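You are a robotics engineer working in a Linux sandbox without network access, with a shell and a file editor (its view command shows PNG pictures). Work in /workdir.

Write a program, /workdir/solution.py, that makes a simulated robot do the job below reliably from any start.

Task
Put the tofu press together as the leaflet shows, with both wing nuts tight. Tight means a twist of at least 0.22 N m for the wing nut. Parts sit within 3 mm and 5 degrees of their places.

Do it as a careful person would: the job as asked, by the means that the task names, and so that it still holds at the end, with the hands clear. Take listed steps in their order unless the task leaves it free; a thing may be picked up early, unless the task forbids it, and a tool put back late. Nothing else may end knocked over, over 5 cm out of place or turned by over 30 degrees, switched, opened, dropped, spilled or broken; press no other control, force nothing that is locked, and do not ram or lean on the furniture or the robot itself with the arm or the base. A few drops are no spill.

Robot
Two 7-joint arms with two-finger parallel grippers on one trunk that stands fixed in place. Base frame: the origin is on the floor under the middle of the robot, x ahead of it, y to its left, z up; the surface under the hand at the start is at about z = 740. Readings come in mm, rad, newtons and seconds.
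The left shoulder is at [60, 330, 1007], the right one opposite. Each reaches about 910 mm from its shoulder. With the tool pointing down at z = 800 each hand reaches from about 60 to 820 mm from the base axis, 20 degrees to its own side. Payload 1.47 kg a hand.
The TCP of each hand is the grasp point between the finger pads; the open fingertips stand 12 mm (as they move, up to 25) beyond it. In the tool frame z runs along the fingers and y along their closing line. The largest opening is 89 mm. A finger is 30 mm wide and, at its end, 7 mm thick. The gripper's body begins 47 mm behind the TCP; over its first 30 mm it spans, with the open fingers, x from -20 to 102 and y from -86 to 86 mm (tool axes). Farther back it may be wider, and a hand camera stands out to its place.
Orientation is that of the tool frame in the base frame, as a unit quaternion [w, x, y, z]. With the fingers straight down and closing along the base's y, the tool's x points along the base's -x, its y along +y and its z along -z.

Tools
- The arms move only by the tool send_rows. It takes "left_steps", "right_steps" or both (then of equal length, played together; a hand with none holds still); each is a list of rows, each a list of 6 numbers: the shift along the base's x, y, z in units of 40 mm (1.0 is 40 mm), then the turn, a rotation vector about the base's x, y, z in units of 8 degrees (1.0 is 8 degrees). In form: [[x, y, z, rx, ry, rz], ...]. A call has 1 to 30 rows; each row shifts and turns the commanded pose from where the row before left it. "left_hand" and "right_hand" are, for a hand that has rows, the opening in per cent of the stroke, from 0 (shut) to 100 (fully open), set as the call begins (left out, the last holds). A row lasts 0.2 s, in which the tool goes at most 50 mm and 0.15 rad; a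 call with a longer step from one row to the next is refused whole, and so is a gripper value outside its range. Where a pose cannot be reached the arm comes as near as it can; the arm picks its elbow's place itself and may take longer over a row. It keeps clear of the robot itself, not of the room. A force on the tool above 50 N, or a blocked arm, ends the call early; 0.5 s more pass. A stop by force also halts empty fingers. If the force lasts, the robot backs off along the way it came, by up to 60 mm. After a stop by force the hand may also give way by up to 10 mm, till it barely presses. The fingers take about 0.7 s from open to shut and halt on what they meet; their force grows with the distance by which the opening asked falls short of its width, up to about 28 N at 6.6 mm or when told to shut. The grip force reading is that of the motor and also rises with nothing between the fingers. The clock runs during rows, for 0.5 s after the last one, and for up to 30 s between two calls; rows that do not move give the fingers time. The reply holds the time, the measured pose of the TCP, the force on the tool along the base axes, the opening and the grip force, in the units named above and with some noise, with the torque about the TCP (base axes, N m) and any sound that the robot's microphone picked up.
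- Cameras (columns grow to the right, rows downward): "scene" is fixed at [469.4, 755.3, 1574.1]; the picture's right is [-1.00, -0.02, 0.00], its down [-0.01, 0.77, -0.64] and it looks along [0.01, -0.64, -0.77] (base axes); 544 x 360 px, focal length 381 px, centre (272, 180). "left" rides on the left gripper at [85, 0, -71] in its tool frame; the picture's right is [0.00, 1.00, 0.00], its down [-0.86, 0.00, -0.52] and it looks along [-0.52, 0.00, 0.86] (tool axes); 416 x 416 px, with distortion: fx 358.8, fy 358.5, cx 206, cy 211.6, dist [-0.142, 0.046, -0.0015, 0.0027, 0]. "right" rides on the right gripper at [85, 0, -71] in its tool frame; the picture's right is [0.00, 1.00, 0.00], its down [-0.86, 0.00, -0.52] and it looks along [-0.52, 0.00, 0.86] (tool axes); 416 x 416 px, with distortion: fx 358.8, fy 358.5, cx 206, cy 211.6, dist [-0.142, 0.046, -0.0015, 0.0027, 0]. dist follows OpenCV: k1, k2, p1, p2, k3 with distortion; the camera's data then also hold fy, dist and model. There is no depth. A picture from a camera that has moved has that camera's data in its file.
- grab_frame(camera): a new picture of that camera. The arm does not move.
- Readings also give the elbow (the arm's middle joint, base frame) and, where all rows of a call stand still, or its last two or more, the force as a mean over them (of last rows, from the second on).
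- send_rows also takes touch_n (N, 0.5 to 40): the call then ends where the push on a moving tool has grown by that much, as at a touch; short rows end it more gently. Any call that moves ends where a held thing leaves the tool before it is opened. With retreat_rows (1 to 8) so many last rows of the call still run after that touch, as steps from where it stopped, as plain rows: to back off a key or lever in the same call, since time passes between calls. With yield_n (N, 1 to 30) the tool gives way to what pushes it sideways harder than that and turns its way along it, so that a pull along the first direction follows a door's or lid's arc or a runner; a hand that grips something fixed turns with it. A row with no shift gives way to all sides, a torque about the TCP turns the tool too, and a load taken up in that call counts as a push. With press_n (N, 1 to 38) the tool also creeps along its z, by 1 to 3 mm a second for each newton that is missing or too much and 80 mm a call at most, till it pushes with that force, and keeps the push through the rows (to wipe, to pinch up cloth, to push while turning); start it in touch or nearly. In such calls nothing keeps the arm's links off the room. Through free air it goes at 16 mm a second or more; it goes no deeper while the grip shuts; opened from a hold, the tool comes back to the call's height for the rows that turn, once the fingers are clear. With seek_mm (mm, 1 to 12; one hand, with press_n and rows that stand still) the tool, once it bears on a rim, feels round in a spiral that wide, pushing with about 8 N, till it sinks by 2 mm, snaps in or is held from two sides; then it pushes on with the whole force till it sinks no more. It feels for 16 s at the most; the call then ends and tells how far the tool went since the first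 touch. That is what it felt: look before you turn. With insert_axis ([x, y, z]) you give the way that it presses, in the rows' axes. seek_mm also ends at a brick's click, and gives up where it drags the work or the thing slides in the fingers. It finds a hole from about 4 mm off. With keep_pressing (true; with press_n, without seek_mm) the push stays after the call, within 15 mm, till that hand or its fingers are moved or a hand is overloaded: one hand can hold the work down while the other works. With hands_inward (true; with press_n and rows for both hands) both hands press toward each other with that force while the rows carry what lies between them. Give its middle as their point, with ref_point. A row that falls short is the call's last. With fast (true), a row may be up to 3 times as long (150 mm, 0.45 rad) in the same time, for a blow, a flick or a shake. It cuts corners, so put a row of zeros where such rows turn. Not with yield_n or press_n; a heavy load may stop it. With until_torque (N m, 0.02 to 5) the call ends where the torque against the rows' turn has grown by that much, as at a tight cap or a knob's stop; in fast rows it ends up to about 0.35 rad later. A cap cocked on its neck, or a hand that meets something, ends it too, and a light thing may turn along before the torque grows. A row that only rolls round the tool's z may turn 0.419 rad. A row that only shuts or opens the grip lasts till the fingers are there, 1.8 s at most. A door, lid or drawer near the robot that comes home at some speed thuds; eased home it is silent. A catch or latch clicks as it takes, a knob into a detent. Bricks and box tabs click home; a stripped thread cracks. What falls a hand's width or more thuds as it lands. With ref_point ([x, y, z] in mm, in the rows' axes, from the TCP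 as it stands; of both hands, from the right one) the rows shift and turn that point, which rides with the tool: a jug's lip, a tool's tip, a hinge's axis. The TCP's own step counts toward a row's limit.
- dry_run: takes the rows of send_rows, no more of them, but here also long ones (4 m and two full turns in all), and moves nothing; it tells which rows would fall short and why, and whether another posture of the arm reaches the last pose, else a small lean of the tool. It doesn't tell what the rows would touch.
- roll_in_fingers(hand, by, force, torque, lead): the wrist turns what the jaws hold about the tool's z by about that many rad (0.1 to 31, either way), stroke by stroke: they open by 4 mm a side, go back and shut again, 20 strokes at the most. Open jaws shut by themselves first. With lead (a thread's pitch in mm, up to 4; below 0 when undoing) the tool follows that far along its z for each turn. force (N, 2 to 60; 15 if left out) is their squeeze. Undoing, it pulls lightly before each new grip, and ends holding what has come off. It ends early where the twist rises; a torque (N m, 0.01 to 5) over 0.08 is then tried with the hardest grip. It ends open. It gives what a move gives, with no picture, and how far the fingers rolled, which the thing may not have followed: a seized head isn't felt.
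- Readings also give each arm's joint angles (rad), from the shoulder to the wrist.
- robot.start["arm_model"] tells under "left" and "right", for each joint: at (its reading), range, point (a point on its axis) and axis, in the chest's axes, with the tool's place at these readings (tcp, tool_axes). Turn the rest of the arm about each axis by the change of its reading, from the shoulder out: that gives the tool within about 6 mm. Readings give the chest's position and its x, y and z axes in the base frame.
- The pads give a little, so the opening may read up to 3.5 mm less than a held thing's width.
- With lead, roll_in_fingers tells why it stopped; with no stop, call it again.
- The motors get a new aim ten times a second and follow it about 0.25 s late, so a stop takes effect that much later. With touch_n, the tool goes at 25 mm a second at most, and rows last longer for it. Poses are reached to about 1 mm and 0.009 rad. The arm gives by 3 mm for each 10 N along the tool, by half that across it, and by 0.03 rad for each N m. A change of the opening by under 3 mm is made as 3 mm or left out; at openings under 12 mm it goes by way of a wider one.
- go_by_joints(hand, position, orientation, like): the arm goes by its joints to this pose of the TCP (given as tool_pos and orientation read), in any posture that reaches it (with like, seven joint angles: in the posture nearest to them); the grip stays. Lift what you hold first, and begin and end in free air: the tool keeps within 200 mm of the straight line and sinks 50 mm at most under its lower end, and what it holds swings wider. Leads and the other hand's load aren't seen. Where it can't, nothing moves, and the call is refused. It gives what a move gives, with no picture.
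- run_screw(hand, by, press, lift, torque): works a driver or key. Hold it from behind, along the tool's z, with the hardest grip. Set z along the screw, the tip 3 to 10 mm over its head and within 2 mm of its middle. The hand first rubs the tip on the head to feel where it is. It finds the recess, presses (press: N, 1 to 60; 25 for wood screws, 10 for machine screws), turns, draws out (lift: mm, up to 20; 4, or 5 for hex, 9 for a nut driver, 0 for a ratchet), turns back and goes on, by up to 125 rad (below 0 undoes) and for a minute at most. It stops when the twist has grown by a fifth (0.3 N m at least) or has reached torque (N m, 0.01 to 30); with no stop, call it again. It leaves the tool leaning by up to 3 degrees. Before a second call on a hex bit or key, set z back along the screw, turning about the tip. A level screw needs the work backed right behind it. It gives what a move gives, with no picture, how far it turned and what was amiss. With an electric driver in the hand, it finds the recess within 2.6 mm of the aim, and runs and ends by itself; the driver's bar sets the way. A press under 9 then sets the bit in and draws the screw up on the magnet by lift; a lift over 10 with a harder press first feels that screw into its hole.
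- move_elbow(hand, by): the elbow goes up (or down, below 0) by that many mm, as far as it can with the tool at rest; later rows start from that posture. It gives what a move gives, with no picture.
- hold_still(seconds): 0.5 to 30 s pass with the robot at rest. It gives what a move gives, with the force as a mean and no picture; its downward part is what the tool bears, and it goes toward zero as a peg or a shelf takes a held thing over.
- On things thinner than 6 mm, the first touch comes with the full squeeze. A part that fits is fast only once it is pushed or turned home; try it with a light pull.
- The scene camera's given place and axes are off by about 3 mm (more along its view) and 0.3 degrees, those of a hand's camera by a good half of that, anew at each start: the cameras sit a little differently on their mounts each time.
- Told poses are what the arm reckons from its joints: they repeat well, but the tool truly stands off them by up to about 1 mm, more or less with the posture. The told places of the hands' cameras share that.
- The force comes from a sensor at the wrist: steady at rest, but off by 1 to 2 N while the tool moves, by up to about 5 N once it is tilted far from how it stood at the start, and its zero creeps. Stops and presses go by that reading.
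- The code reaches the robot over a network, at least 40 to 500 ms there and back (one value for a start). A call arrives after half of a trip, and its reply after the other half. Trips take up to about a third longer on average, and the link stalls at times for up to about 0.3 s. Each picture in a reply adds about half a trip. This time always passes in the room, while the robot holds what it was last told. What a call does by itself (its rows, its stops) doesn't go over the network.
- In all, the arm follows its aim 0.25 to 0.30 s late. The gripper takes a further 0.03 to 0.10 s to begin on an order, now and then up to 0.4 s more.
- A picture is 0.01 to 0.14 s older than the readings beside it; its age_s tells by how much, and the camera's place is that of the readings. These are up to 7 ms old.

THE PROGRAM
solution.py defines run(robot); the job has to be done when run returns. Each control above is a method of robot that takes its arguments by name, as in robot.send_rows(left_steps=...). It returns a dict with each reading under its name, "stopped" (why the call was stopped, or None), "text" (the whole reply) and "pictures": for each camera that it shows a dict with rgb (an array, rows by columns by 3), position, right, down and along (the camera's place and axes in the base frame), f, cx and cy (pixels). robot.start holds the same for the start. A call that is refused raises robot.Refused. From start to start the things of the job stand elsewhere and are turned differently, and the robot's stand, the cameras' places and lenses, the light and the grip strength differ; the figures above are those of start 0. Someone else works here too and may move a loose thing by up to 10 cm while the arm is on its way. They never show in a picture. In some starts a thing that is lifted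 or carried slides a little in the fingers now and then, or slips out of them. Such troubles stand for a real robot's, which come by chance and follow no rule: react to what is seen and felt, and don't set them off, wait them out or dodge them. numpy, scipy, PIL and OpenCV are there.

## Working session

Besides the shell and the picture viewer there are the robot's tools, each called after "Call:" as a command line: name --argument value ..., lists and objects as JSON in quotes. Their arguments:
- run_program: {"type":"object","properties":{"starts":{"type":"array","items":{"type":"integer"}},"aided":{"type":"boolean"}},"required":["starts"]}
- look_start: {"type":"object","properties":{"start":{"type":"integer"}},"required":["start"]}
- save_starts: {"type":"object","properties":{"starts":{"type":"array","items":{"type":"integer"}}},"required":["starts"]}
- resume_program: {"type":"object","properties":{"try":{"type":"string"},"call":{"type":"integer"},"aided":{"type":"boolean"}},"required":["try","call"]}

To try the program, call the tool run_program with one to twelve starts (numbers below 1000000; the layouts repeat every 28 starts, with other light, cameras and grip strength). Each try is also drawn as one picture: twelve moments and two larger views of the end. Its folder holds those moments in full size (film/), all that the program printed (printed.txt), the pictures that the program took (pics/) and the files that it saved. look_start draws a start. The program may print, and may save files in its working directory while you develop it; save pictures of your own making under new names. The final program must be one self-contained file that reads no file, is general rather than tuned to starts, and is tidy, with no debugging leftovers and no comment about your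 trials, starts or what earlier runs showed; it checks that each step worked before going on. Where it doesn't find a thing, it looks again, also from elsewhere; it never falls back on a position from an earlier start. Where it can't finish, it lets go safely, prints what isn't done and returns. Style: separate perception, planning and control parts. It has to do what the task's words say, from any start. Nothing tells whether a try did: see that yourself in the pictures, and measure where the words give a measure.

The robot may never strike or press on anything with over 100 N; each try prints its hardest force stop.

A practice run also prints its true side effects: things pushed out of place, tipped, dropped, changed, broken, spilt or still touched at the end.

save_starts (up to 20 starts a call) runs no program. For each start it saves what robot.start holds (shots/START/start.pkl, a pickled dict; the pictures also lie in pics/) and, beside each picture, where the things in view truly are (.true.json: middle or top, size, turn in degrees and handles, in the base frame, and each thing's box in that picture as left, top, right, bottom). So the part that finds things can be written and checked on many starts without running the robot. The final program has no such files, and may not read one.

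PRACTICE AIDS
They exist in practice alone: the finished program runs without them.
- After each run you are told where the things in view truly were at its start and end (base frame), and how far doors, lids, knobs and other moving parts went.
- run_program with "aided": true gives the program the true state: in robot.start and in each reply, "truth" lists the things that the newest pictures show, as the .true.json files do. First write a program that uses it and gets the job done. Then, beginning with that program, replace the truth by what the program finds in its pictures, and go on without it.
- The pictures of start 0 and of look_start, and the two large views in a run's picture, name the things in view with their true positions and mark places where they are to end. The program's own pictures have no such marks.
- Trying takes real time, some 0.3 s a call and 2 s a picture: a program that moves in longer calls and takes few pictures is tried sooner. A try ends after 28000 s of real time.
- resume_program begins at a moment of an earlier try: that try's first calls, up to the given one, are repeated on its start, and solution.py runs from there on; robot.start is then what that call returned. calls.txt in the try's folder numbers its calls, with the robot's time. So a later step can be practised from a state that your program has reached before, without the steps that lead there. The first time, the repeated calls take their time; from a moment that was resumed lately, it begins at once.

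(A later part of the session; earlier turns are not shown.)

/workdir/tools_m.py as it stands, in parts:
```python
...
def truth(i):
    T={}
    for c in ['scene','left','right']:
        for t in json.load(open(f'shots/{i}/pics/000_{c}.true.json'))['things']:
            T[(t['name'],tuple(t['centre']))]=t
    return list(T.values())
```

```bash
cd /workdir && cat src/n_grasp.py src/p_control.py
```

```text
class Grip:
    """A way to pinch a part: the tool's pose in the part's frame, at first and once the pads have squared it."""

    def __init__(self, hold, width, cost, skew=0, seats=True):
        self.hold, self.width, self.cost, self.skew, self.seats = hold, width, cost, skew, seats
        pivot = pose((fingertip(width) - 10) * Z)
        self.first = hold @ pivot @ pose(R=turn(X, skew)) @ inv(pivot) if skew else hold


def pinches(axis, width, points, depths, sides=(0,), tilts=range(0, 360, 15), skews=(0,), cost=0.0, seats=True):
    """Grips that close along an axis on a point, which lies some depth up the pads and aside of their middle."""
    grips, ahead = [], -Z if abs(axis[2]) < 0.5 else Y
    for tilt, y in itertools.product(tilts, (axis, -axis)):
        z = turn(axis, tilt) @ ahead
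        R = np.array([np.cross(y, z), y, z]).T
        for (point, extra), depth, side, skew in itertools.product(points.items(), depths, sides, skews):
            hold = pose(point - R @ [side, 0, fingertip(width) - depth], R)
            total = cost + extra + 3 * depths.index(depth) + 0.5 * abs(side) + (8 + 1.5 * abs(skew)) * bool(skew)
            grips.append(Grip(hold, width, total, skew, seats))
    return grips


def both_ways(costs):
    """Points along a part's x, to either side of its middle, with their costs."""
    return {(k * x, y, z): cost for (x, y, z), cost in costs.items() for k in (-1, 1)}


def bar_grips():
    grips = pinches(Y, 30, both_ways({(55, 0, 0): 0, (25, 0, 0): 2}), (6, 3), (0, 7, -7), skews=(0, 6, -6, 12, -12))
    for grip in grips:
        sees_a_hole = abs(apply(grip.hold, [85, 0, -71])[0]) > ROD_X + 5
        grip.cost += 0 if sees_a_hole else 25
    return grips + pinches(Z, 18, both_ways({(0, 8, 0): 0, (0, -8, 0): 0, (40, 8, 0): 3, (40, -8, 0): 3}), (6, 3),
                           cost=5, seats=False)


def wall_grips(points, depths, height):
    upright = pinches(Y, 10, both_ways(points), depths, skews=(0, 4, -4, 8, -8))
    return upright + pinches(Z, height, both_ways({(0, 0, 0): 0, (39, 0, 0): 2}), (3.5,), (0, 8, -8), cost=5, seats=False)


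MIDDLE = {(0, 0, 0): 0}
GRIPS = {
    PLATE: pinches(Y, 58, both_ways({(0, 0, 0): 0, (25, 0, 0): 4}), (3, 2), (0, 8, -8, 12, -12)),
    LONG_WALL: wall_grips({(0, 0, 22): 0, (39, 0, 22): 4}, (15, 9), 68),
    SHORT_WALL: wall_grips({(0, 0, 18): 0, (8, 0, 18): 2, (14, 0, 18): 4}, (11, 7, 3), 52),
    LID: pinches(Y, 20, {(0, 0, 27): 0}, (9, 5), (0, 7, -7)) + pinches(X, 35, {(0, 0, 27): 3}, (9, 5), (0, 7, -7))
    + pinches(Y, 58, {(0, 0, -31): 8}, (4,), seats=False) + pinches(X, 66, {(0, 0, -31): 8}, (4,), seats=False),
    BAR: bar_grips(),
    WASHER: [grip for yaw in range(0, 180, 15)
             for grip in pinches(turn(Z, yaw) @ X, 25, MIDDLE, (3, 5, 2), (0, 5, -5, 9, -9), range(0, 360, 18))],
    NUT: pinches(Y, 15.5, {(0, 0, -5): 0}, (4,), tilts=(0,))
    + pinches(X, 42, {(0, 0, 6): 0}, (5, 4, 3), (0, 3, -3, 6, -6, 9, -9), range(0, 360, 10), seats=False)
    + pinches(Y, 15.5, {(0, 0, -5): 6}, (5, 3), (0, 6, -6), seats=False)
    + pinches(Z, 22, {(0, 0, 0): 10}, (5, 3), (0, 4, -4), seats=False),
}
SELF_RIGHTING = {NUT: 24, WASHER: 45, BAR: 40, LID: 18, PLATE: 20}   # the lean from which a part falls into place
STAND_OFF = 55.0


class Plan:
    """Which arm takes a part how, and where it lets go of it."""

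    def __init__(self, cost, arm, grip, opening, goal=None):
        self.cost, self.arm, self.grip, self.opening, self.goal = cost, arm, grip, opening, goal


def lean_cost(tools):
    lean = np.degrees(np.arccos(np.clip(-tools[..., 2, 2], -1, 1)))
    return np.where(lean < 68, 0.12 * lean + 0.3 * np.maximum(lean - 40, 0), np.inf)


def tightness(obstacles, tools, widths, moves):
    """The cost of little room for the hand at tool poses and after some moves; below it 2 mm less will do."""
    room = np.zeros(len(tools))
    for width in np.unique(widths):
        i = np.flatnonzero(widths == width)
        room[i] = 8.0
        for move in moves:
            i = i[room[i] >= 2.4]
            if len(i):
                room[i] = np.minimum(room[i], obstacles.clearance(hand_shape(width), pose(2 * Z) @ move(tools[i]), 8.0))
    return np.where(room >= 2.4, 1.2 * (8 - room), np.inf)


def drawn_back(*distances):
    return [lambda tools, d=d: backed(tools, d) for d in distances]


def lifted(*heights):
    return [lambda tools, h=h: pose(h * Z) @ tools for h in heights]


def pick_plans(part, grips, arms, obstacles):
    """The ways in which the arms can take a part as it lies, the best first."""
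    tools = part.pose @ np.array([grip.first for grip in grips])
    costs = np.array([grip.cost for grip in grips]) + lean_cost(tools)
    order = [i for i in np.argsort(costs)[:2500] if np.isfinite(costs[i])]
    grips, tools, costs = [grips[i] for i in order], tools[order], costs[order]
    widths, itself = np.array([grip.width for grip in grips]), Solids([(part.kind.shape, part.pose)])
    best, openings = np.full(len(grips), np.inf), widths.copy()
    for spare, extra in ((14, 0), (8, 3)):
        wide = np.minimum(widths + spare, STROKE)
        cost = extra + tightness(obstacles[arms[0]], tools, wide, drawn_back(0, 15, 35, STAND_OFF))
        cost += tightness(itself, pose(-2 * Z) @ tools, wide, drawn_back(0)) * 0.01
        openings, best = np.where(cost < best, wide, openings), np.minimum(cost, best)
    costs = costs + best + 0.01 * tightness(obstacles[arms[0]], tools, widths + 1, drawn_back(0) + lifted(12))
    order = [i for i in np.argsort(costs)[:700] if np.isfinite(costs[i])]
    plans = []
    for arm in arms if order else []:
        effort = np.maximum(strain(arm.kinematics, tools[order], obstacles[arm]),
                            strain(arm.kinematics, backed(tools[order], STAND_OFF), obstacles[arm]))
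        effort[obstacles[arm].clearance(body_shape(), backed(tools[order], STAND_OFF), 5.0) < 4] = np.inf
        plans += [Plan(costs[i] + e + part.blame(arm, grips[i]), arm, grips[i], openings[i])
                  for i, e in zip(order, effort) if np.isfinite(e)]
    return sorted(plans, key=lambda plan: plan.cost)


def best_plan(picks, goals_of, obstacles, rise):
    """The cheapest pick together with a goal, from goals_of(grip), at which the hand can let go."""
    best, pairs = None, []
    for n, pick in enumerate(picks):
        if best is None or pick.cost < best.cost:
            pairs += [(pick, goal, extra) for goal, extra in goals_of(pick.grip)]
        if len(pairs) < 300 and n + 1 < len(picks):
            continue
        for arm in {pick.arm for pick, _, _ in pairs}:
            mine = [pair for pair in pairs if pair[0].arm is arm]
            tools = np.array([goal @ pick.grip.hold for pick, goal, _ in mine])
            costs = np.array([pick.cost + extra for pick, _, extra in mine]) + lean_cost(tools)
            widths = np.array([pick.grip.width + 9 for pick, _, _ in mine])
            i = np.flatnonzero(np.isfinite(costs))
            costs[i] += tightness(obstacles[arm], tools[i], widths[i], drawn_back(0, 20, 45) + lifted(10, 25, rise))
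            i = np.flatnonzero(np.isfinite(costs))
            if len(i):
                costs[i] += np.maximum(*(strain(arm.kinematics, pose(h * Z) @ tools[i], obstacles[arm]) for h in (0, rise)))
            k = np.argmin(costs)
            if costs[k] < (best.cost if best else np.inf):
                pick, goal, _ = mine[k]
                best = Plan(costs[k], arm, pick.grip, pick.opening, goal)
        pairs = []
    return best


def seat_poses(kind, T):
    """The poses in which a part may sit on a seat at T."""
    yaws = range(0, 360, 20) if kind.small else (0,)
    return [T @ pose(R=turn(Z, yaw) @ S) for yaw in yaws for S in kind.symmetry[::2 if kind.small else 1]]


def plan_seating(part, target, entry, arms, obstacles):
    """How to take a part and put it straight on its seat."""
    goals = seat_poses(part.kind, target)
    picks = pick_plans(part, [grip for grip in GRIPS[part.kind] if grip.seats], arms, obstacles)
    return best_plan(picks, lambda grip: [(T, 0) for T in goals if (T @ grip.hold)[2, 2] < -0.37], obstacles, entry + 45)


def free_places(scene, kind, near, obstacles):
    """Level poses on the mat where a part can stand with room round it, each with a cost."""
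    grid = itertools.product(np.arange(-390, 391, 30), np.arange(-135, 136, 15))
    spots = apply(scene.mat, [(x, y, -kind.corners[:, 2].min()) for x, y in grid])
    poses = np.array([pose(p, turn(Z, yaw)) for p in spots for yaw in ((0,) if kind.small else range(0, 180, 30))])
    reach = np.abs(kind.corners).max(0)
    footprint = Shape().box(-np.r_[[kind.radius] * 2, reach[2]] if kind.small else -reach,
                            np.r_[[kind.radius] * 2, reach[2]] if kind.small else reach)
    corners = (inv(scene.mat) @ poses)[:, :2] @ np.c_[footprint.corners()[0], np.ones(8)].T
    inside = (np.abs(corners).max(2) < np.subtract(MAT_HALF, 25 if kind.small else 0)).all(1)
    poses = poses[inside]
    room = obstacles.clearance(footprint, poses, 70.0)
    costs = 0.3 * (70 - room) + 0.01 * np.linalg.norm(poses[:, :3, 3] - near, axis=1)
    costs += 0.05 * np.maximum(np.abs(poses[:, 0, 3] - 490) - 70, 0) + np.where(room < 12, np.inf, 0)
    best = best_apart(poses[:, :3, 3], poses[:, :3, :3], -costs, 70, 20, 4 if kind.small else 12)
    turns = range(0, 360, 30) if kind.small else (0, 180)
    return [(poses[i] @ pose(R=turn(Z, yaw)), costs[i]) for i in best if np.isfinite(costs[i]) for yaw in turns]


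def set_down(kind, grip, attitude):
    """A part in this attitude over the origin, as low as it and the hand can go; and how far it then falls."""
    rest = -apply(pose(R=attitude), kind.corners)[:, 2].min()
    hand = np.vstack([hand_corners(grip.width + spare) for spare in (0, 9)])
    height = max(rest, 1.0 - apply(pose(R=attitude) @ grip.hold, hand)[:, 2].min())
    return pose((height + kind.corners[:, 2].min()) * Z, attitude), height - rest


@functools.lru_cache(None)
def hand_corners(width):
    return hand_shape(width).corners().reshape(-1, 3)


def upright_attitudes(kind, grip):
    """Attitudes from which a part falls upright, leaning so as to bring the hand more above it; with costs."""
    for S in kind.symmetry[::2]:
        fingers = S @ grip.hold[:3, 2]
        for lean in np.linspace(0, SELF_RIGHTING.get(kind, 0), 4):
            if lean == 0 or lean < angle(fingers, -Z):
                yield turn(np.cross(fingers, -Z) + 1e-9 * X, lean) @ S, 0.25 * lean


def plan_setting_down(scene, part, arms, obstacles, upright):
    """How to take a part and set it down in the open: upright, or else lying as it does."""
    kind = part.kind
    places = free_places(scene, kind, part.pose[:3, 3], Solids(scene.things([part]) + scene.walls))

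    @functools.lru_cache(None)
    def goals_of(grip):
        options = []
        for attitude, cost in upright_attitudes(kind, grip) if upright else lying_attitudes(part):
            T, fall = set_down(kind, grip, attitude)
            cost += 2 * fall + lean_cost(T @ grip.hold)
            if fall < 5 and np.isfinite(cost):
                options.append((cost, T))
        if not options:
            return []
        cost, T = min(options, key=lambda option: option[0])
        return [(place @ T, cost + extra - lean_cost(T @ grip.hold)) for place, extra in places]

    grips = [grip for grip in GRIPS[kind] if np.isfinite(lean_cost(part.pose @ grip.first)) and goals_of(grip)]
    return best_plan(pick_plans(part, grips, arms, obstacles)[:120], goals_of, obstacles, 40) if grips else None


def lying_attitudes(part):
    """A part's attitude as it is, and levelled on its nearest side; with costs."""
    R = part.pose[:3, :3]
    up = R[:, np.argmax(np.abs(R[2]))]
    level = swing(up * np.sign(up[2]), Z) @ R
    return [(turn(Z, -heading(A)) @ A, cost) for A, cost in ((level, 0), (R, 6))]


# ======================================================================================
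# Control: the two arms.
# ======================================================================================
ROW_UNITS = np.r_[[40.0] * 3, [np.radians(8)] * 3]
STILL = np.zeros(6)


class Link:
    """The robot and its latest readings."""

    def __init__(self, robot):
        self.robot, self.readings = robot, dict(robot.start)

    def call(self, control, **arguments):
        try:
            reply = getattr(self.robot, control)(**arguments)
        except self.robot.Refused as refusal:
            raise Trouble(f"{control} was refused: {refusal}")
        if "left_tool_pos" in reply:
            self.readings = reply
        return reply


class Arm:
    """One arm with its gripper and camera."""

    def __init__(self, link, side):
        self.link, self.side = link, side
        self.kinematics = Kinematics(link.robot.start, side)
        self.lens = Lens(link.robot.start["pictures"][side], self.tool)
        outward = np.sign(self.kinematics.shoulder[1])
        self.home = pose([440, 490 * outward, 1015], yawed(180 + 30 * outward))
        self.held = self.in_hand = None

    def read(self, name):
        return self.link.readings[f"{self.side}_{name}"]

    @property
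    def tool(self):
        w, x, y, z = self.read("orientation")
        return pose(self.read("tool_pos"), Rotation.from_quat([x, y, z, w]).as_matrix())

    @property
    def joints(self):
        return np.array(self.read("joint angles"), float)

    @property
    def width(self):
        return float(self.read("gripper_width"))

    def shape(self):
        """The hand and what it holds, in the tool frame."""
        shape = hand_shape(self.width)
        return shape.add(self.held.kind.shape, self.in_hand) if self.held else shape

    def send(self, steps, width=None, **options):
        """Play steps (mm and rad) as rows; gives the reason why they were stopped, if they were."""
        rows = (np.array(steps) / ROW_UNITS).tolist()
        if width is not None:
            options[f"{self.side}_hand"] = float(np.clip(100 * width / STROKE, 0, 100))
        for first in range(0, len(rows), 30):
            stopped = self.link.call("send_rows", **{f"{self.side}_steps": rows[first:first + 30]}, **options)["stopped"]
            if stopped:
                return stopped
        return None

    def steps_through(self, waypoints, stride):
        steps, at, q = [], self.tool, self.joints
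        for waypoint in waypoints:
            poses = [at] + self.kinematics.path(q, at, waypoint, stride)
            steps += [offset(a, b) for a, b in zip(poses, poses[1:])] + [STILL]
            at, q = waypoint, self.kinematics.solve([waypoint])[0][0] if len(waypoints) > 1 else q
        return steps

    def move(self, *waypoints, stride=32.0, **options):
        """Go through free air along straight lines, and check the arrival."""
        stopped = self.send(self.steps_through(waypoints, stride), **options)
        distance, spin = gap(self.tool, waypoints[-1])
        if stopped or distance > 8 or spin > 4:
            raise Trouble(f"the {self.side} hand fell short by {distance:.0f} mm and {spin:.0f} degrees: {stopped}")

    def settle(self, goal, within=0.45, lever=50.0, tries=5):
        """Creep up on a near pose until points within the lever's length are where they should be."""
        for attempt in range(tries):
            step = offset(self.tool, goal)
            if np.linalg.norm(step[:2]) + lever * abs(step[5]) < within and np.linalg.norm(step) < 0.8:
                return
            rows = int(np.linalg.norm(step[:3]) / 10 + np.linalg.norm(step[3:]) / 0.05) + 1
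            if self.send([step * (0.6 if attempt else 1) / rows] * rows + [STILL], touch_n=8):
                return

    def feel(self, shift, force, stride=3.0):
        """Move straight until the push has grown by this force; tells whether it has."""
        rows = int(np.linalg.norm(shift) / stride) + 1
        return bool(self.send([np.r_[shift, 0, 0, 0] / rows] * rows + [STILL], touch_n=force))

    def grip(self, width):
        self.send([STILL] * 3, width)

    def look(self):
        picture = self.link.call("grab_frame", camera=self.side)["pictures"][self.side]
        return View(self.lens, picture, self.tool, self.width)


class Mover:
    """Takes one arm at a time about the scene, the other one keeping out of its way."""

    def __init__(self, robot, scene):
        self.link, self.scene = Link(robot), scene
        self.arms = [Arm(self.link, side) for side in ("left", "right")]
        for arm in self.arms:
            foot = pose(arm.kinematics.shoulder)
            scene.walls.append((Shape().box([-90, -90, -300], [80, 90, 0]), foot))

    def other(self, arm):
        return self.arms[arm is self.arms[0]]

    def obstacles(self, arm, without=(), beside=False):
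        """What the arm must keep clear of, with the other hand parked or, beside it, where it is."""
        other = self.other(arm)
        hand = Shape().add(other.shape(), grow=15), other.tool if beside else other.home
        return self.scene.obstacles([arm.held, other.held, *without], [hand])

    def park(self, arm):
        if gap(arm.tool, arm.home)[0] > 20:
            self.travel(arm, arm.home, beside=True)

    def travel(self, arm, goal, beside=False, width=None):
        if not beside:
            self.park(self.other(arm))
        shape = arm.shape() if width is None else arm.shape().add(finger_shape(width))
        arm.move(*route(arm, goal, self.obstacles(arm, beside=beside), shape), width=width)

    def view(self, target, distance, arms=None, earlier=(), probes=None, beside=False):
        """Take a picture of the target, from another side than the earlier views."""
        eyes, options = [v.eye for v in earlier], []
        for arm in arms or self.arms:
            extra = 4 * (gap(arm.tool, arm.home)[0] < 20)
            obstacles = self.obstacles(arm, beside=beside)
            options += [(cost + extra, arm, tool)
                        for cost, tool in viewpoints(arm, target, distance, obstacles, eyes, probes)[:3]]
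        for _, arm, tool in sorted(options, key=lambda option: option[0]):
            try:
                self.travel(arm, tool, beside, STROKE)
                return arm.look()
            except Trouble as trouble:
                print(f"Trying another viewpoint: {trouble}")
        if distance > 420:
            raise Trouble("no viewpoint can be reached")
        nearer = target + 25 * unit((np.array([400, 0, 0]) - target) * [1, 1, 0])
        return self.view(nearer, distance + 35, arms, earlier, probes, beside)
```

```bash
cd /workdir && cat rec_survey.py t_plan.py t_survey.py t_show.py dev.py tools_m.py mont.py; ls runs
```

```text
import pickle
def run(robot):
    scene=Scene(); m=Mover(robot,scene); rec=[]
    orig=m.link.call
    def call(c,**a):
        r=orig(c,**a)
        if c=='grab_frame':
            arm=m.arms[a['camera']=='right']
            rec.append(dict(side=arm.side,picture=r['pictures'][arm.side],tool=arm.tool,width=arm.width,truth=r.get('truth')))
        return r
    m.link.call=call
    L,R=m.arms
    views=[View(a.lens,robot.start['pictures'][a.side],a.tool,a.width) for a in m.arms]
    views.append(m.view(np.array([520.,50,760]),450,[R]))
    fits=Search(BASE,views,[],scene.ground()).run((250,-300),(850,400))

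    B=fits[0].pose; scene.base=B; c=B[:3,3]-[0,0,20]
    ax=B[:3,0]*np.sign(B[1,0]); ay=np.cross(ax,Z)
    scene.unexplored=[(Shape().box([-260,-600,0],[260,600,110]).box([220,-600,0],[600,600,270]),pose([c[0],c[1],740],np.array([ay,ax,Z]).T))]
    for arm,k in ((R,-1),(L,1)):
        for target,d in ((c,335),(c+k*300*ax,400)):
            vs=[]
            for i in range(3):
                vs.append(m.view(target,d,[arm],vs))

    pickle.dump(dict(rec=rec,start=robot.start),open('rec.pkl','wb'))
from dev import *
import dev; dev.DEBUG=0
class FR:
    class Refused(Exception): pass
    def __init__(s,start): s.start=start
def tpose(t,ground=None):
    c=np.array(t['centre'],float); R=turn(Z,t['yaw'])
    if t['name']=='press base': c[2]=776
    return pose(c,R)
def scene_from_rec(n):
    from t_show import recviews
    f=f'tmp/scene{n}.pkl'
    sc=Scene()
    if not os.path.exists(f):
        V=recviews(n); b=np.array([t for t in truth(n%28) if t['name']=='press base'][0]['centre']); b[2]=776
        sc.base=pose(b,turn(Z,90))
        for vs in (V[1:4],V[7:10]): calibrate(sc,vs)
        read_mat(sc,V); read_leaflet(sc,V); c=b
        read_parts(sc,[(V[4:7],c-300*Y,260),(V[1:4]+V[7:10],c,260),(V[10:13],c+300*Y,260)],[BAR,PLATE,LONG_WALL,LID,SHORT_WALL,WASHER,NUT])
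        for p in sc.parts: p.pose=refit(sc,p,[v for v in V if v.at(v.lens.valid,p.pose[:3,3])]).pose
        pickle.dump((sc.base,sc.mat,[(s.frames,s.halves,T) for s,T in sc.walls],[(p.kind.name,p.pose) for p in sc.parts]),open(f,'wb'))
    sc=Scene(); sc.base,sc.mat,w,ps=pickle.load(open(f,'rb'))
    for fr,h,T in w: s=Shape(); s.frames,s.halves=fr,h; sc.walls.append((s,T))
    sc.parts=[Part(KN[k],T) for k,T in ps]; read_racks(sc); sc.unexplored=[]
    return sc
def tell(tag,part,pl,t0):
    if not pl: print('  ',tag,'NONE',part.kind.name,part.pose[:3,3].round(),'%.1fs'%(time.time()-t0)); return
    a=part.pose@pl.grip.first; b=pl.goal@pl.grip.hold
    if V_ or tag!='seat' or pl.cost>28: print('  ',tag,part.kind.name,part.pose[:3,3].round(),pl.arm.side[0],'cost %.0f'%pl.cost,'w',pl.grip.width,'lean %.0f %.0f'%(angle(a[:3,2],-Z),angle(b[:3,2],-Z)),'skew',pl.grip.skew,'goal',pl.goal[:3,3].round(),'%.0f'%angle(pl.goal[:3,2],Z),'%.1fs'%(time.time()-t0))
if __name__=='__main__':
  V_=os.environ.get('V')
  for n in map(int,sys.argv[1:]):
    sc=scene_from_rec(n); m=Mover(FR(load(n%28)),sc); print(n); T0=time.time()
    for seat in SEATS:
        if not sc.loose(seat.kind): continue
        part=sc.loose(seat.kind)[0]
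        for k in range(3):
            t0=time.time(); obs={a:m.obstacles(a,[part]) for a in m.arms}
            pl=plan_seating(part,sc.base@seat.pose,seat.entry,m.arms,obs)
            if pl: tell('seat',part,pl,t0); break
            pl=plan_setting_down(sc,part,m.arms,obs,True); tell('right',part,pl,t0)
            if pl: part.pose=level_pose(pl.goal,754-part.kind.corners[:,2].min()); continue
            pl=plan_setting_down(sc,part,m.arms,obs,False); tell('move',part,pl,t0)
            if not pl: break
            part.pose=pl.goal
        part.seat=seat; part.on_base=seat.pose; sc.move_base(sc.base)
    print('   total %.0fs'%(time.time()-T0))
from dev import *
import dev
dev.DEBUG=len(sys.argv)>2
for f in sorted(glob.glob(f'runs/00[89]_start{sys.argv[1]}/rec.pkl')):
    t0=time.process_time()
    D=pickle.load(open(f,'rb')); n=int(f.split('start')[1].split('/')[0]); TR=truth(n%28)
    L={}; V=[]
    for r in D['rec']:
        L.setdefault(r['side'],Lens(r['picture'],r['tool'])); V.append(View(L[r['side']],r['picture'],r['tool'],r['width']))
    sc=Scene(); b=np.array([t for t in TR if t['name']=='press base'][0]['centre']); b[2]=776
    sc.base=level_pose(pose(b+[2,-2,0],turn(Z,90.5)),777)
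    out=[]
    for vs in (V[1:4],V[7:10]):
        F=calibrate(sc,vs); out.append(F.pose[:3,3]-b); sc.base=F.pose
    sc.table_z=sc.base[2,3]-36
    read_mat(sc,V); read_leaflet(sc,V)
    c=sc.base[:3,3]
    read_parts(sc,[(V[4:7],c-300*Y,260),(V[1:4]+V[7:10],c,260),(V[10:13],c+300*Y,260)],[BAR,PLATE,LONG_WALL,LID,SHORT_WALL,WASHER,NUT])
    for vs in (V[1:7],V[7:13]):
        F=calibrate(sc,vs); out.append(F.pose[:3,3]-b)
    lf=[t for t in TR if 'leaflet' in t['name']]
    print(n,'base err',*out,'mat',sc.mat[:2,3]-b[:2],round(heading(sc.mat),1),'%.0fs'%(time.process_time()-t0))
    s=''
    for p in sc.parts:
        F=refit(sc,p,[v for v in V if v.at(v.lens.valid,p.pose[:3,3])])
        cen=apply(F.pose,p.kind.skin); 
        t=min((t for t in TR if t['name']==p.kind.name),key=lambda t:np.linalg.norm(t['centre']-F.pose[:3,3]))
        tl=angle(F.pose[:3,2],Z)
        if p.kind in(WASHER,BAR,PLATE): tl=min(tl,180-tl); t=dict(t,tilt=min(t['tilt'],180-t['tilt']))
        s+=' %s %.1f/%.0f/%.2f'%(p.kind.name.split()[p.kind.name.endswith('wall')-1][:3],np.linalg.norm(t['centre']-F.pose[:3,3]),tl-t['tilt'],F.quality)
    print('  ',len(sc.parts),s)
from dev import *
COL=dict(mat=(0,160,0),table=(90,110,140),dark=(0,0,140),light=(60,170,230),brass=(0,255,255),white=(255,255,255),black=(30,30,30))
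def classes(v):
    im=sum(v.share(k)[...,None]/255.*np.array(c) for k,c in COL.items()); return im.astype(np.uint8)
def recviews(n):
    D=pickle.load(open(glob.glob(f'runs/00[89]_start{n}/rec.pkl')[0],'rb')); L={}; V=[]
    for r in D['rec']:
        L.setdefault(r['side'],Lens(r['picture'],r['tool'])); V.append(View(L[r['side']],r['picture'],r['tool'],r['width']))
    return V
if __name__=='__main__':
    a=[];b=[]
    for s in sys.argv[1:]:
        n,i=s.split(':'); v=recviews(n)[int(i)]
        a.append(v.image[...,::-1].astype(np.uint8)); b.append(classes(v)); print(s,v.balance)
    im=np.vstack([np.hstack(a),np.hstack(b)]); cv2.imwrite('tmp/m.png',cv2.resize(im,None,fx=.6,fy=.6,interpolation=cv2.INTER_AREA))
def overlay(v,placed,sc=2,col=(0,0,255)):
    im=cv2.resize(v.image[...,::-1].astype(np.uint8),None,fx=sc,fy=sc,interpolation=cv2.INTER_CUBIC)
    for i,(sh,T) in enumerate(placed):
        m=EdgeMatch(sh,T,v,Solids(placed[:i]+placed[i+1:]),1.5)
        for u,s in zip(v.project(apply(T,m.local)),m.support): cv2.circle(im,tuple(((u+.5)*sc-.5).round().astype(int)),1,(0,255,0) if s>.5 else col,-1)
    return im
import glob,pickle,time,sys,json,os
for f in sorted(glob.glob('/workdir/src/[a-r]_*.py')): exec(compile(open(f).read(),f,'exec'))
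from tools_m import load,truth
np.set_printoptions(precision=1,suppress=True,linewidth=170)
KN={k.name:k for k in (BASE,PLATE,LONG_WALL,SHORT_WALL,LID,BAR,WASHER,NUT)}
import pickle, json, numpy as np, cv2, glob, sys
def load(i): return pickle.load(open(f'shots/{i}/start.pkl','rb'))
def truth(i):
    T={}
    for c in ['scene','left','right']:
        for t in json.load(open(f'shots/{i}/pics/000_{c}.true.json'))['things']:
            T[(t['name'],tuple(t['centre']))]=t
    return list(T.values())
import cv2,numpy as np,sys,glob
# usage: mont.py scale cols files...
sc=float(sys.argv[1]); cols=int(sys.argv[2]); fs=sys.argv[3:]
ims=[]
for f in fs:
    im=cv2.imread(f)
    im=cv2.resize(im,None,fx=sc,fy=sc,interpolation=cv2.INTER_CUBIC if sc>=1 else cv2.INTER_AREA)
    cv2.putText(im,f.split('/')[-1][:-4],(3,14),0,0.5,(0,255,255),1)
    ims.append(im)
H=max(i.shape[0] for i in ims); W=max(i.shape[1] for i in ims)
ims=[cv2.copyMakeBorder(i,0,H-i.shape[0],0,W-i.shape[1],0) for i in ims]
while len(ims)%cols: ims.append(np.zeros_like(ims[0]))
cv2.imwrite('tmp/m.png',np.vstack([np.hstack(ims[i:i+cols]) for i in range(0,len(ims),cols)]))
002_start1
004_start17
005_start0
006_start1
007_start1
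008_start0
008_start2
009_start32
009_start35
009_start38
009_start44
009_start48
009_start49
009_start52
009_start55
```

View /workdir/start0/pics/000_scene.png

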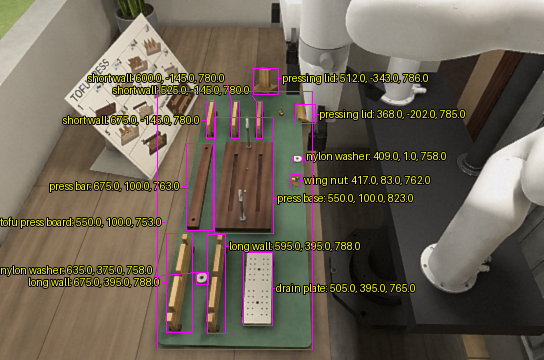

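```bash
cd /workdir && ls runs/009_start32 runs/007_start1 | head -60; cat runs/007_start1/printed.txt | head -60; python -c "
from tools_m import *
for t in truth(2): print(t)
"
```

```text
runs/007_start1:
calls.txt
film
film.png
held.pkl
held.png
hover.pkl
hover.png
open.pkl
open.png
pics
printed.txt
solution.py
touch.pkl
touch.png
turned.pkl
turned.png

runs/009_start32:
calls.txt
film
film.png
pics
printed.txt
rec.pkl
solution.py
first [-0.9  0.8 -0.5] [-0.06 -0.1   0.16] None F [-0.2, 0.2, 0.5] T [-0.03, -0.03, 0.01] w 88.8 0.0 []
still [-1.   0.8 -0.5] [-0.06 -0.1   0.16] None F [-0.3, 0.3, 0.2] T [-0.04, -0.04, 0.01] w 88.8 0.0 []
corr [-0.4  0.2  0.8] [-0.06 -0.1  -0.26] None F [-0.1, -0.1, 0.5] T [0.01, -0.01, 0.01] w 88.8 0.0 []
corr [ 0.4  0.6 -0.4] [0.33 0.34 0.16] None F [-0.4, 0.5, 0.6] T [-0.07, -0.04, 0.01] w 88.8 0.0 []
corr [ 0.2 -1.  -0.4] [-0.06 -0.1   0.25] None F [-0.5, 0.3, 0.6] T [-0.05, -0.07, 0.0] w 88.8 0.0 []
corr [-0.6  0.4  0.7] [-0.06 -0.1  -0.26] None F [0.0, 0.3, 0.3] T [-0.05, 0.01, 0.01] w 88.8 0.0 []
first [ 0.2  0.3 -0.4] [-0.2  -0.06 -0.32] None F [0.3, 0.2, 0.2] T [-0.02, 0.05, 0.0] w 88.8 0.1 []
still [ 0.1  0.3 -0.3] [-0.2  -0.03 -0.16] None F [0.1, 0.3, 0.3] T [-0.04, 0.01, 0.01] w 88.8 0.1 []
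corr [ 0.1  0.3 -0.3] [-0.2  -0.03 -0.16] None F [0.0, 0.1, 0.2] T [-0.01, -0.01, 0.02] w 88.8 0.2 []
corr [ 0.  -0.6  0.1] [0.13 0.36 0.18] None F [-0.1, 0.4, 0.5] T [-0.03, -0.02, 0.03] w 88.8 0.0 []
corr [ 0.1 -0.1  0.1] [ 0.13 -0.31  0.14] None F [0.0, -0.1, 0.7] T [0.05, -0.01, 0.01] w 88.8 0.0 []
corr [ 0.2 -0.1  0. ] [-0.19  0.12 -0.27] None F [0.0, -0.1, 0.4] T [0.04, 0.0, 0.02] w 88.8 0.0 []
at nut [-0.2 -0.1  0.5] [-0.08 -0.08  0.16] None F [-0.2, 0.2, -0.1] T [-0.02, -0.03, 0.0] w 34.6 0.0 []
gripped [-0.1 -0.1  0.1] [-0.08 -0.08 -0.4 ] None F [-0.1, -0.3, 0.5] T [0.04, -0.01, 0.01] w 15.8 28.0 []
hover [-0.5  0.1  0.2] [0.03 0.11 0.2 ] None F [-0.1, 0.2, -0.2] T [-0.04, -0.02, 0.0] w 15.8 27.6 []
near [  0.    0.5 -19.3] [-0.06 -0.22 -0.13] None F [-0.1, 0.4, 0.0] T [-0.06, -0.01, 0.01] w 15.8 28.2 []
touch [ -0.2   0.  -23.6] [-0.06 -0.22 -0.13] stopped in row 8 (right hand): the force on the tool changed by as much as was asked; the commanded pose now lies on the row's line, as far along as the tool got F [0.5, 0.4, 0.7] T [-0.09, 0.05, -0.01] w 15.5 27.9 []
['time: 52.8', 'left_tool_pos: [351.5, 480.3, 1060.2]', 'left_orientation: [0.001, 0.707, -0.707, 0.001]']
turn [  0.1  -0.2 -23.9] [  0.02  -0.38 -60.  ] None F [-1.5, -0.7, 3.6] T [-0.03, 0.02, 0.04] w 15.2 28.1 []
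turn [  0.2  -1.6 -24.9] [  -0.84    0.08 -119.98] None F [0.1, -3.0, -1.4] T [-0.07, 0.05, 0.01] w 15.2 27.8 []
turn [ -0.4   1.1 -25.1] [  -0.11    0.19 -147.71] None F [-2.0, -0.6, 0.8] T [0.0, -0.08, 0.02] w 15.2 27.7 []
pull [ -0.9   0.6 -25.1] [  -0.45    0.12 -147.71] None F [-1.7, 2.0, -0.9] T [0.02, -0.04, 0.01] w 15.2 28.1 []
time: 60.9
left_tool_pos: [351.4, 480.3, 1060.2]
left_orientation: [0.001, 0.707, -0.707, 0.001]
left_ft_force: [-0.2, 0.1, 0.1]
left_ft_torque: [-0.01, -0.04, 0.0]
left_gripper_width: 88.8
left_finger_force: 0.0
left_joint angles: [-0.094, -0.543, -0.291, 2.25, -0.147, 1.417, -1.894]
left_elbow: [-49.0, 335.0, 1284.0]
right_tool_pos: [449.1, 25.6, 915.9]
right_orientation: [-0.003, -0.02, 1.0, 0.0]
right_ft_force: [-1.7, 2.0, -0.9]
right_ft_torque: [0.02, -0.04, 0.01]
right_gripper_width: 15.2
right_finger_force: 28.1
right_joint angles: [1.752, 1.555, -1.955, 1.777, 1.471, 1.948, 3.056]
right_elbow: [55.0, -33.1, 1030.7]
right joints allow a turn about the tool's z of: [0.0, -6.109]
chest position: [0.2, -0.0, 1006.9]
chest axes: [[1.0, 0.0, 0.0], [0.0, 1.0, -0.0001], [0.0, 0.0001, 1.0]]
open [ -0.6   0.3 -23.7] [  -0.3     0.08 -148.05] None F [-0.2, 0.4, 0.3] T [-0.06, -0.03, 0.0] w 56.4 0.0 []
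{'name': 'drain plate', 'centre': [605.0, 295.0, 765.0], 'size': [166.0, 58.0, 8.0], 'yaw': -90.0, 'tilt': 0, 'foot_top_z': [761.0, 769.0]}
{'name': 'long wall', 'centre': [695.0, 295.0, 788.0], 'size': [200.0, 10.0, 68.0], 'yaw': -90.0, 'tilt': 0, 'foot_top_z': [754.0, 822.0]}
{'name': 'long wall', 'centre': [775.0, 295.0, 788.0], 'size': [200.0, 10.0, 68.0], 'yaw': -90.0, 'tilt': 0, 'foot_top_z': [754.0, 822.0]}
{'name': 'short wall', 'centre': [625.0, -245.0, 780.0], 'size': [114.0, 10.0, 52.0], 'yaw': -90.0, 'tilt': 0, 'foot_top_z': [754.0, 806.0], 'box': [117, 242, 210, 274]}
{'name': 'short wall', 'centre': [700.0, -245.0, 780.0], 'size': [114.0, 10.0, 52.0], 'yaw': -90.0, 'tilt': 0, 'foot_top_z': [754.0, 806.0], 'box': [124, 284, 210, 316]}
{'name': 'short wall', 'centre': [775.0, -245.0, 780.0], 'size': [114.0, 10.0, 52.0], 'yaw': -90.0, 'tilt': 0, 'foot_top_z': [754.0, 806.0], 'box': [131, 318, 209, 350]}
{'name': 'pressing lid', 'centre': [494.0, -231.0, 791.0], 'size': [66.0, 58.0, 74.0], 'yaw': -115.0, 'tilt': 0, 'foot_top_z': [754.0, 828.0], 'box': [136, 121, 209, 196]}
{'name': 'pressing lid', 'centre': [758.0, -394.0, 791.0], 'size': [66.0, 58.0, 74.0], 'yaw': -105.0, 'tilt': 0, 'foot_top_z': [754.0, 828.0], 'box': [69, 298, 102, 357]}
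{'name': 'press bar', 'centre': [775.0, 0.0, 763.0], 'size': [290.0, 30.0, 18.0], 'yaw': -90.0, 'tilt': 0, 'foot_top_z': [754.0, 772.0], 'box': [236, 310, 420, 337]}
{'name': 'nylon washer', 'centre': [530.0, 246.0, 758.0], 'size': [25.0, 25.0, 8.0], 'yaw': 78.0, 'tilt': 0, 'foot_top_z': [754.0, 762.0]}
{'name': 'nylon washer', 'centre': [455.0, 145.0, 744.0], 'size': [25.0, 25.0, 8.0], 'yaw': 20.0, 'tilt': 0, 'foot_top_z': [740.0, 748.0]}
{'name': 'wing nut', 'centre': [474.0, 7.0, 750.0], 'size': [42.0, 16.0, 22.0], 'yaw': -154.0, 'tilt': 85, 'foot_top_z': [733.0, 767.0], 'box': [364, 119, 391, 155]}
{'name': 'wing nut', 'centre': [555.0, -300.0, 765.0], 'size': [42.0, 16.0, 22.0], 'yaw': -90.0, 'tilt': 0, 'foot_top_z': [754.0, 776.0], 'box': [99, 195, 134, 211]}
{'name': 'press base', 'centre': [650.0, 0.0, 823.0], 'size': [300.0, 140.0, 139.0], 'yaw': -90.0, 'tilt': 0, 'foot_top_z': [754.0, 893.0], 'box': [234, 218, 428, 343]}
{'name': 'tofu press board', 'centre': [650.0, 0.0, 753.0], 'size': [840.0, 320.0, 26.0], 'yaw': -90.0, 'tilt': 0, 'foot_top_z': [740.0, 766.0], 'box': [20, 150, 427, 331]}
```

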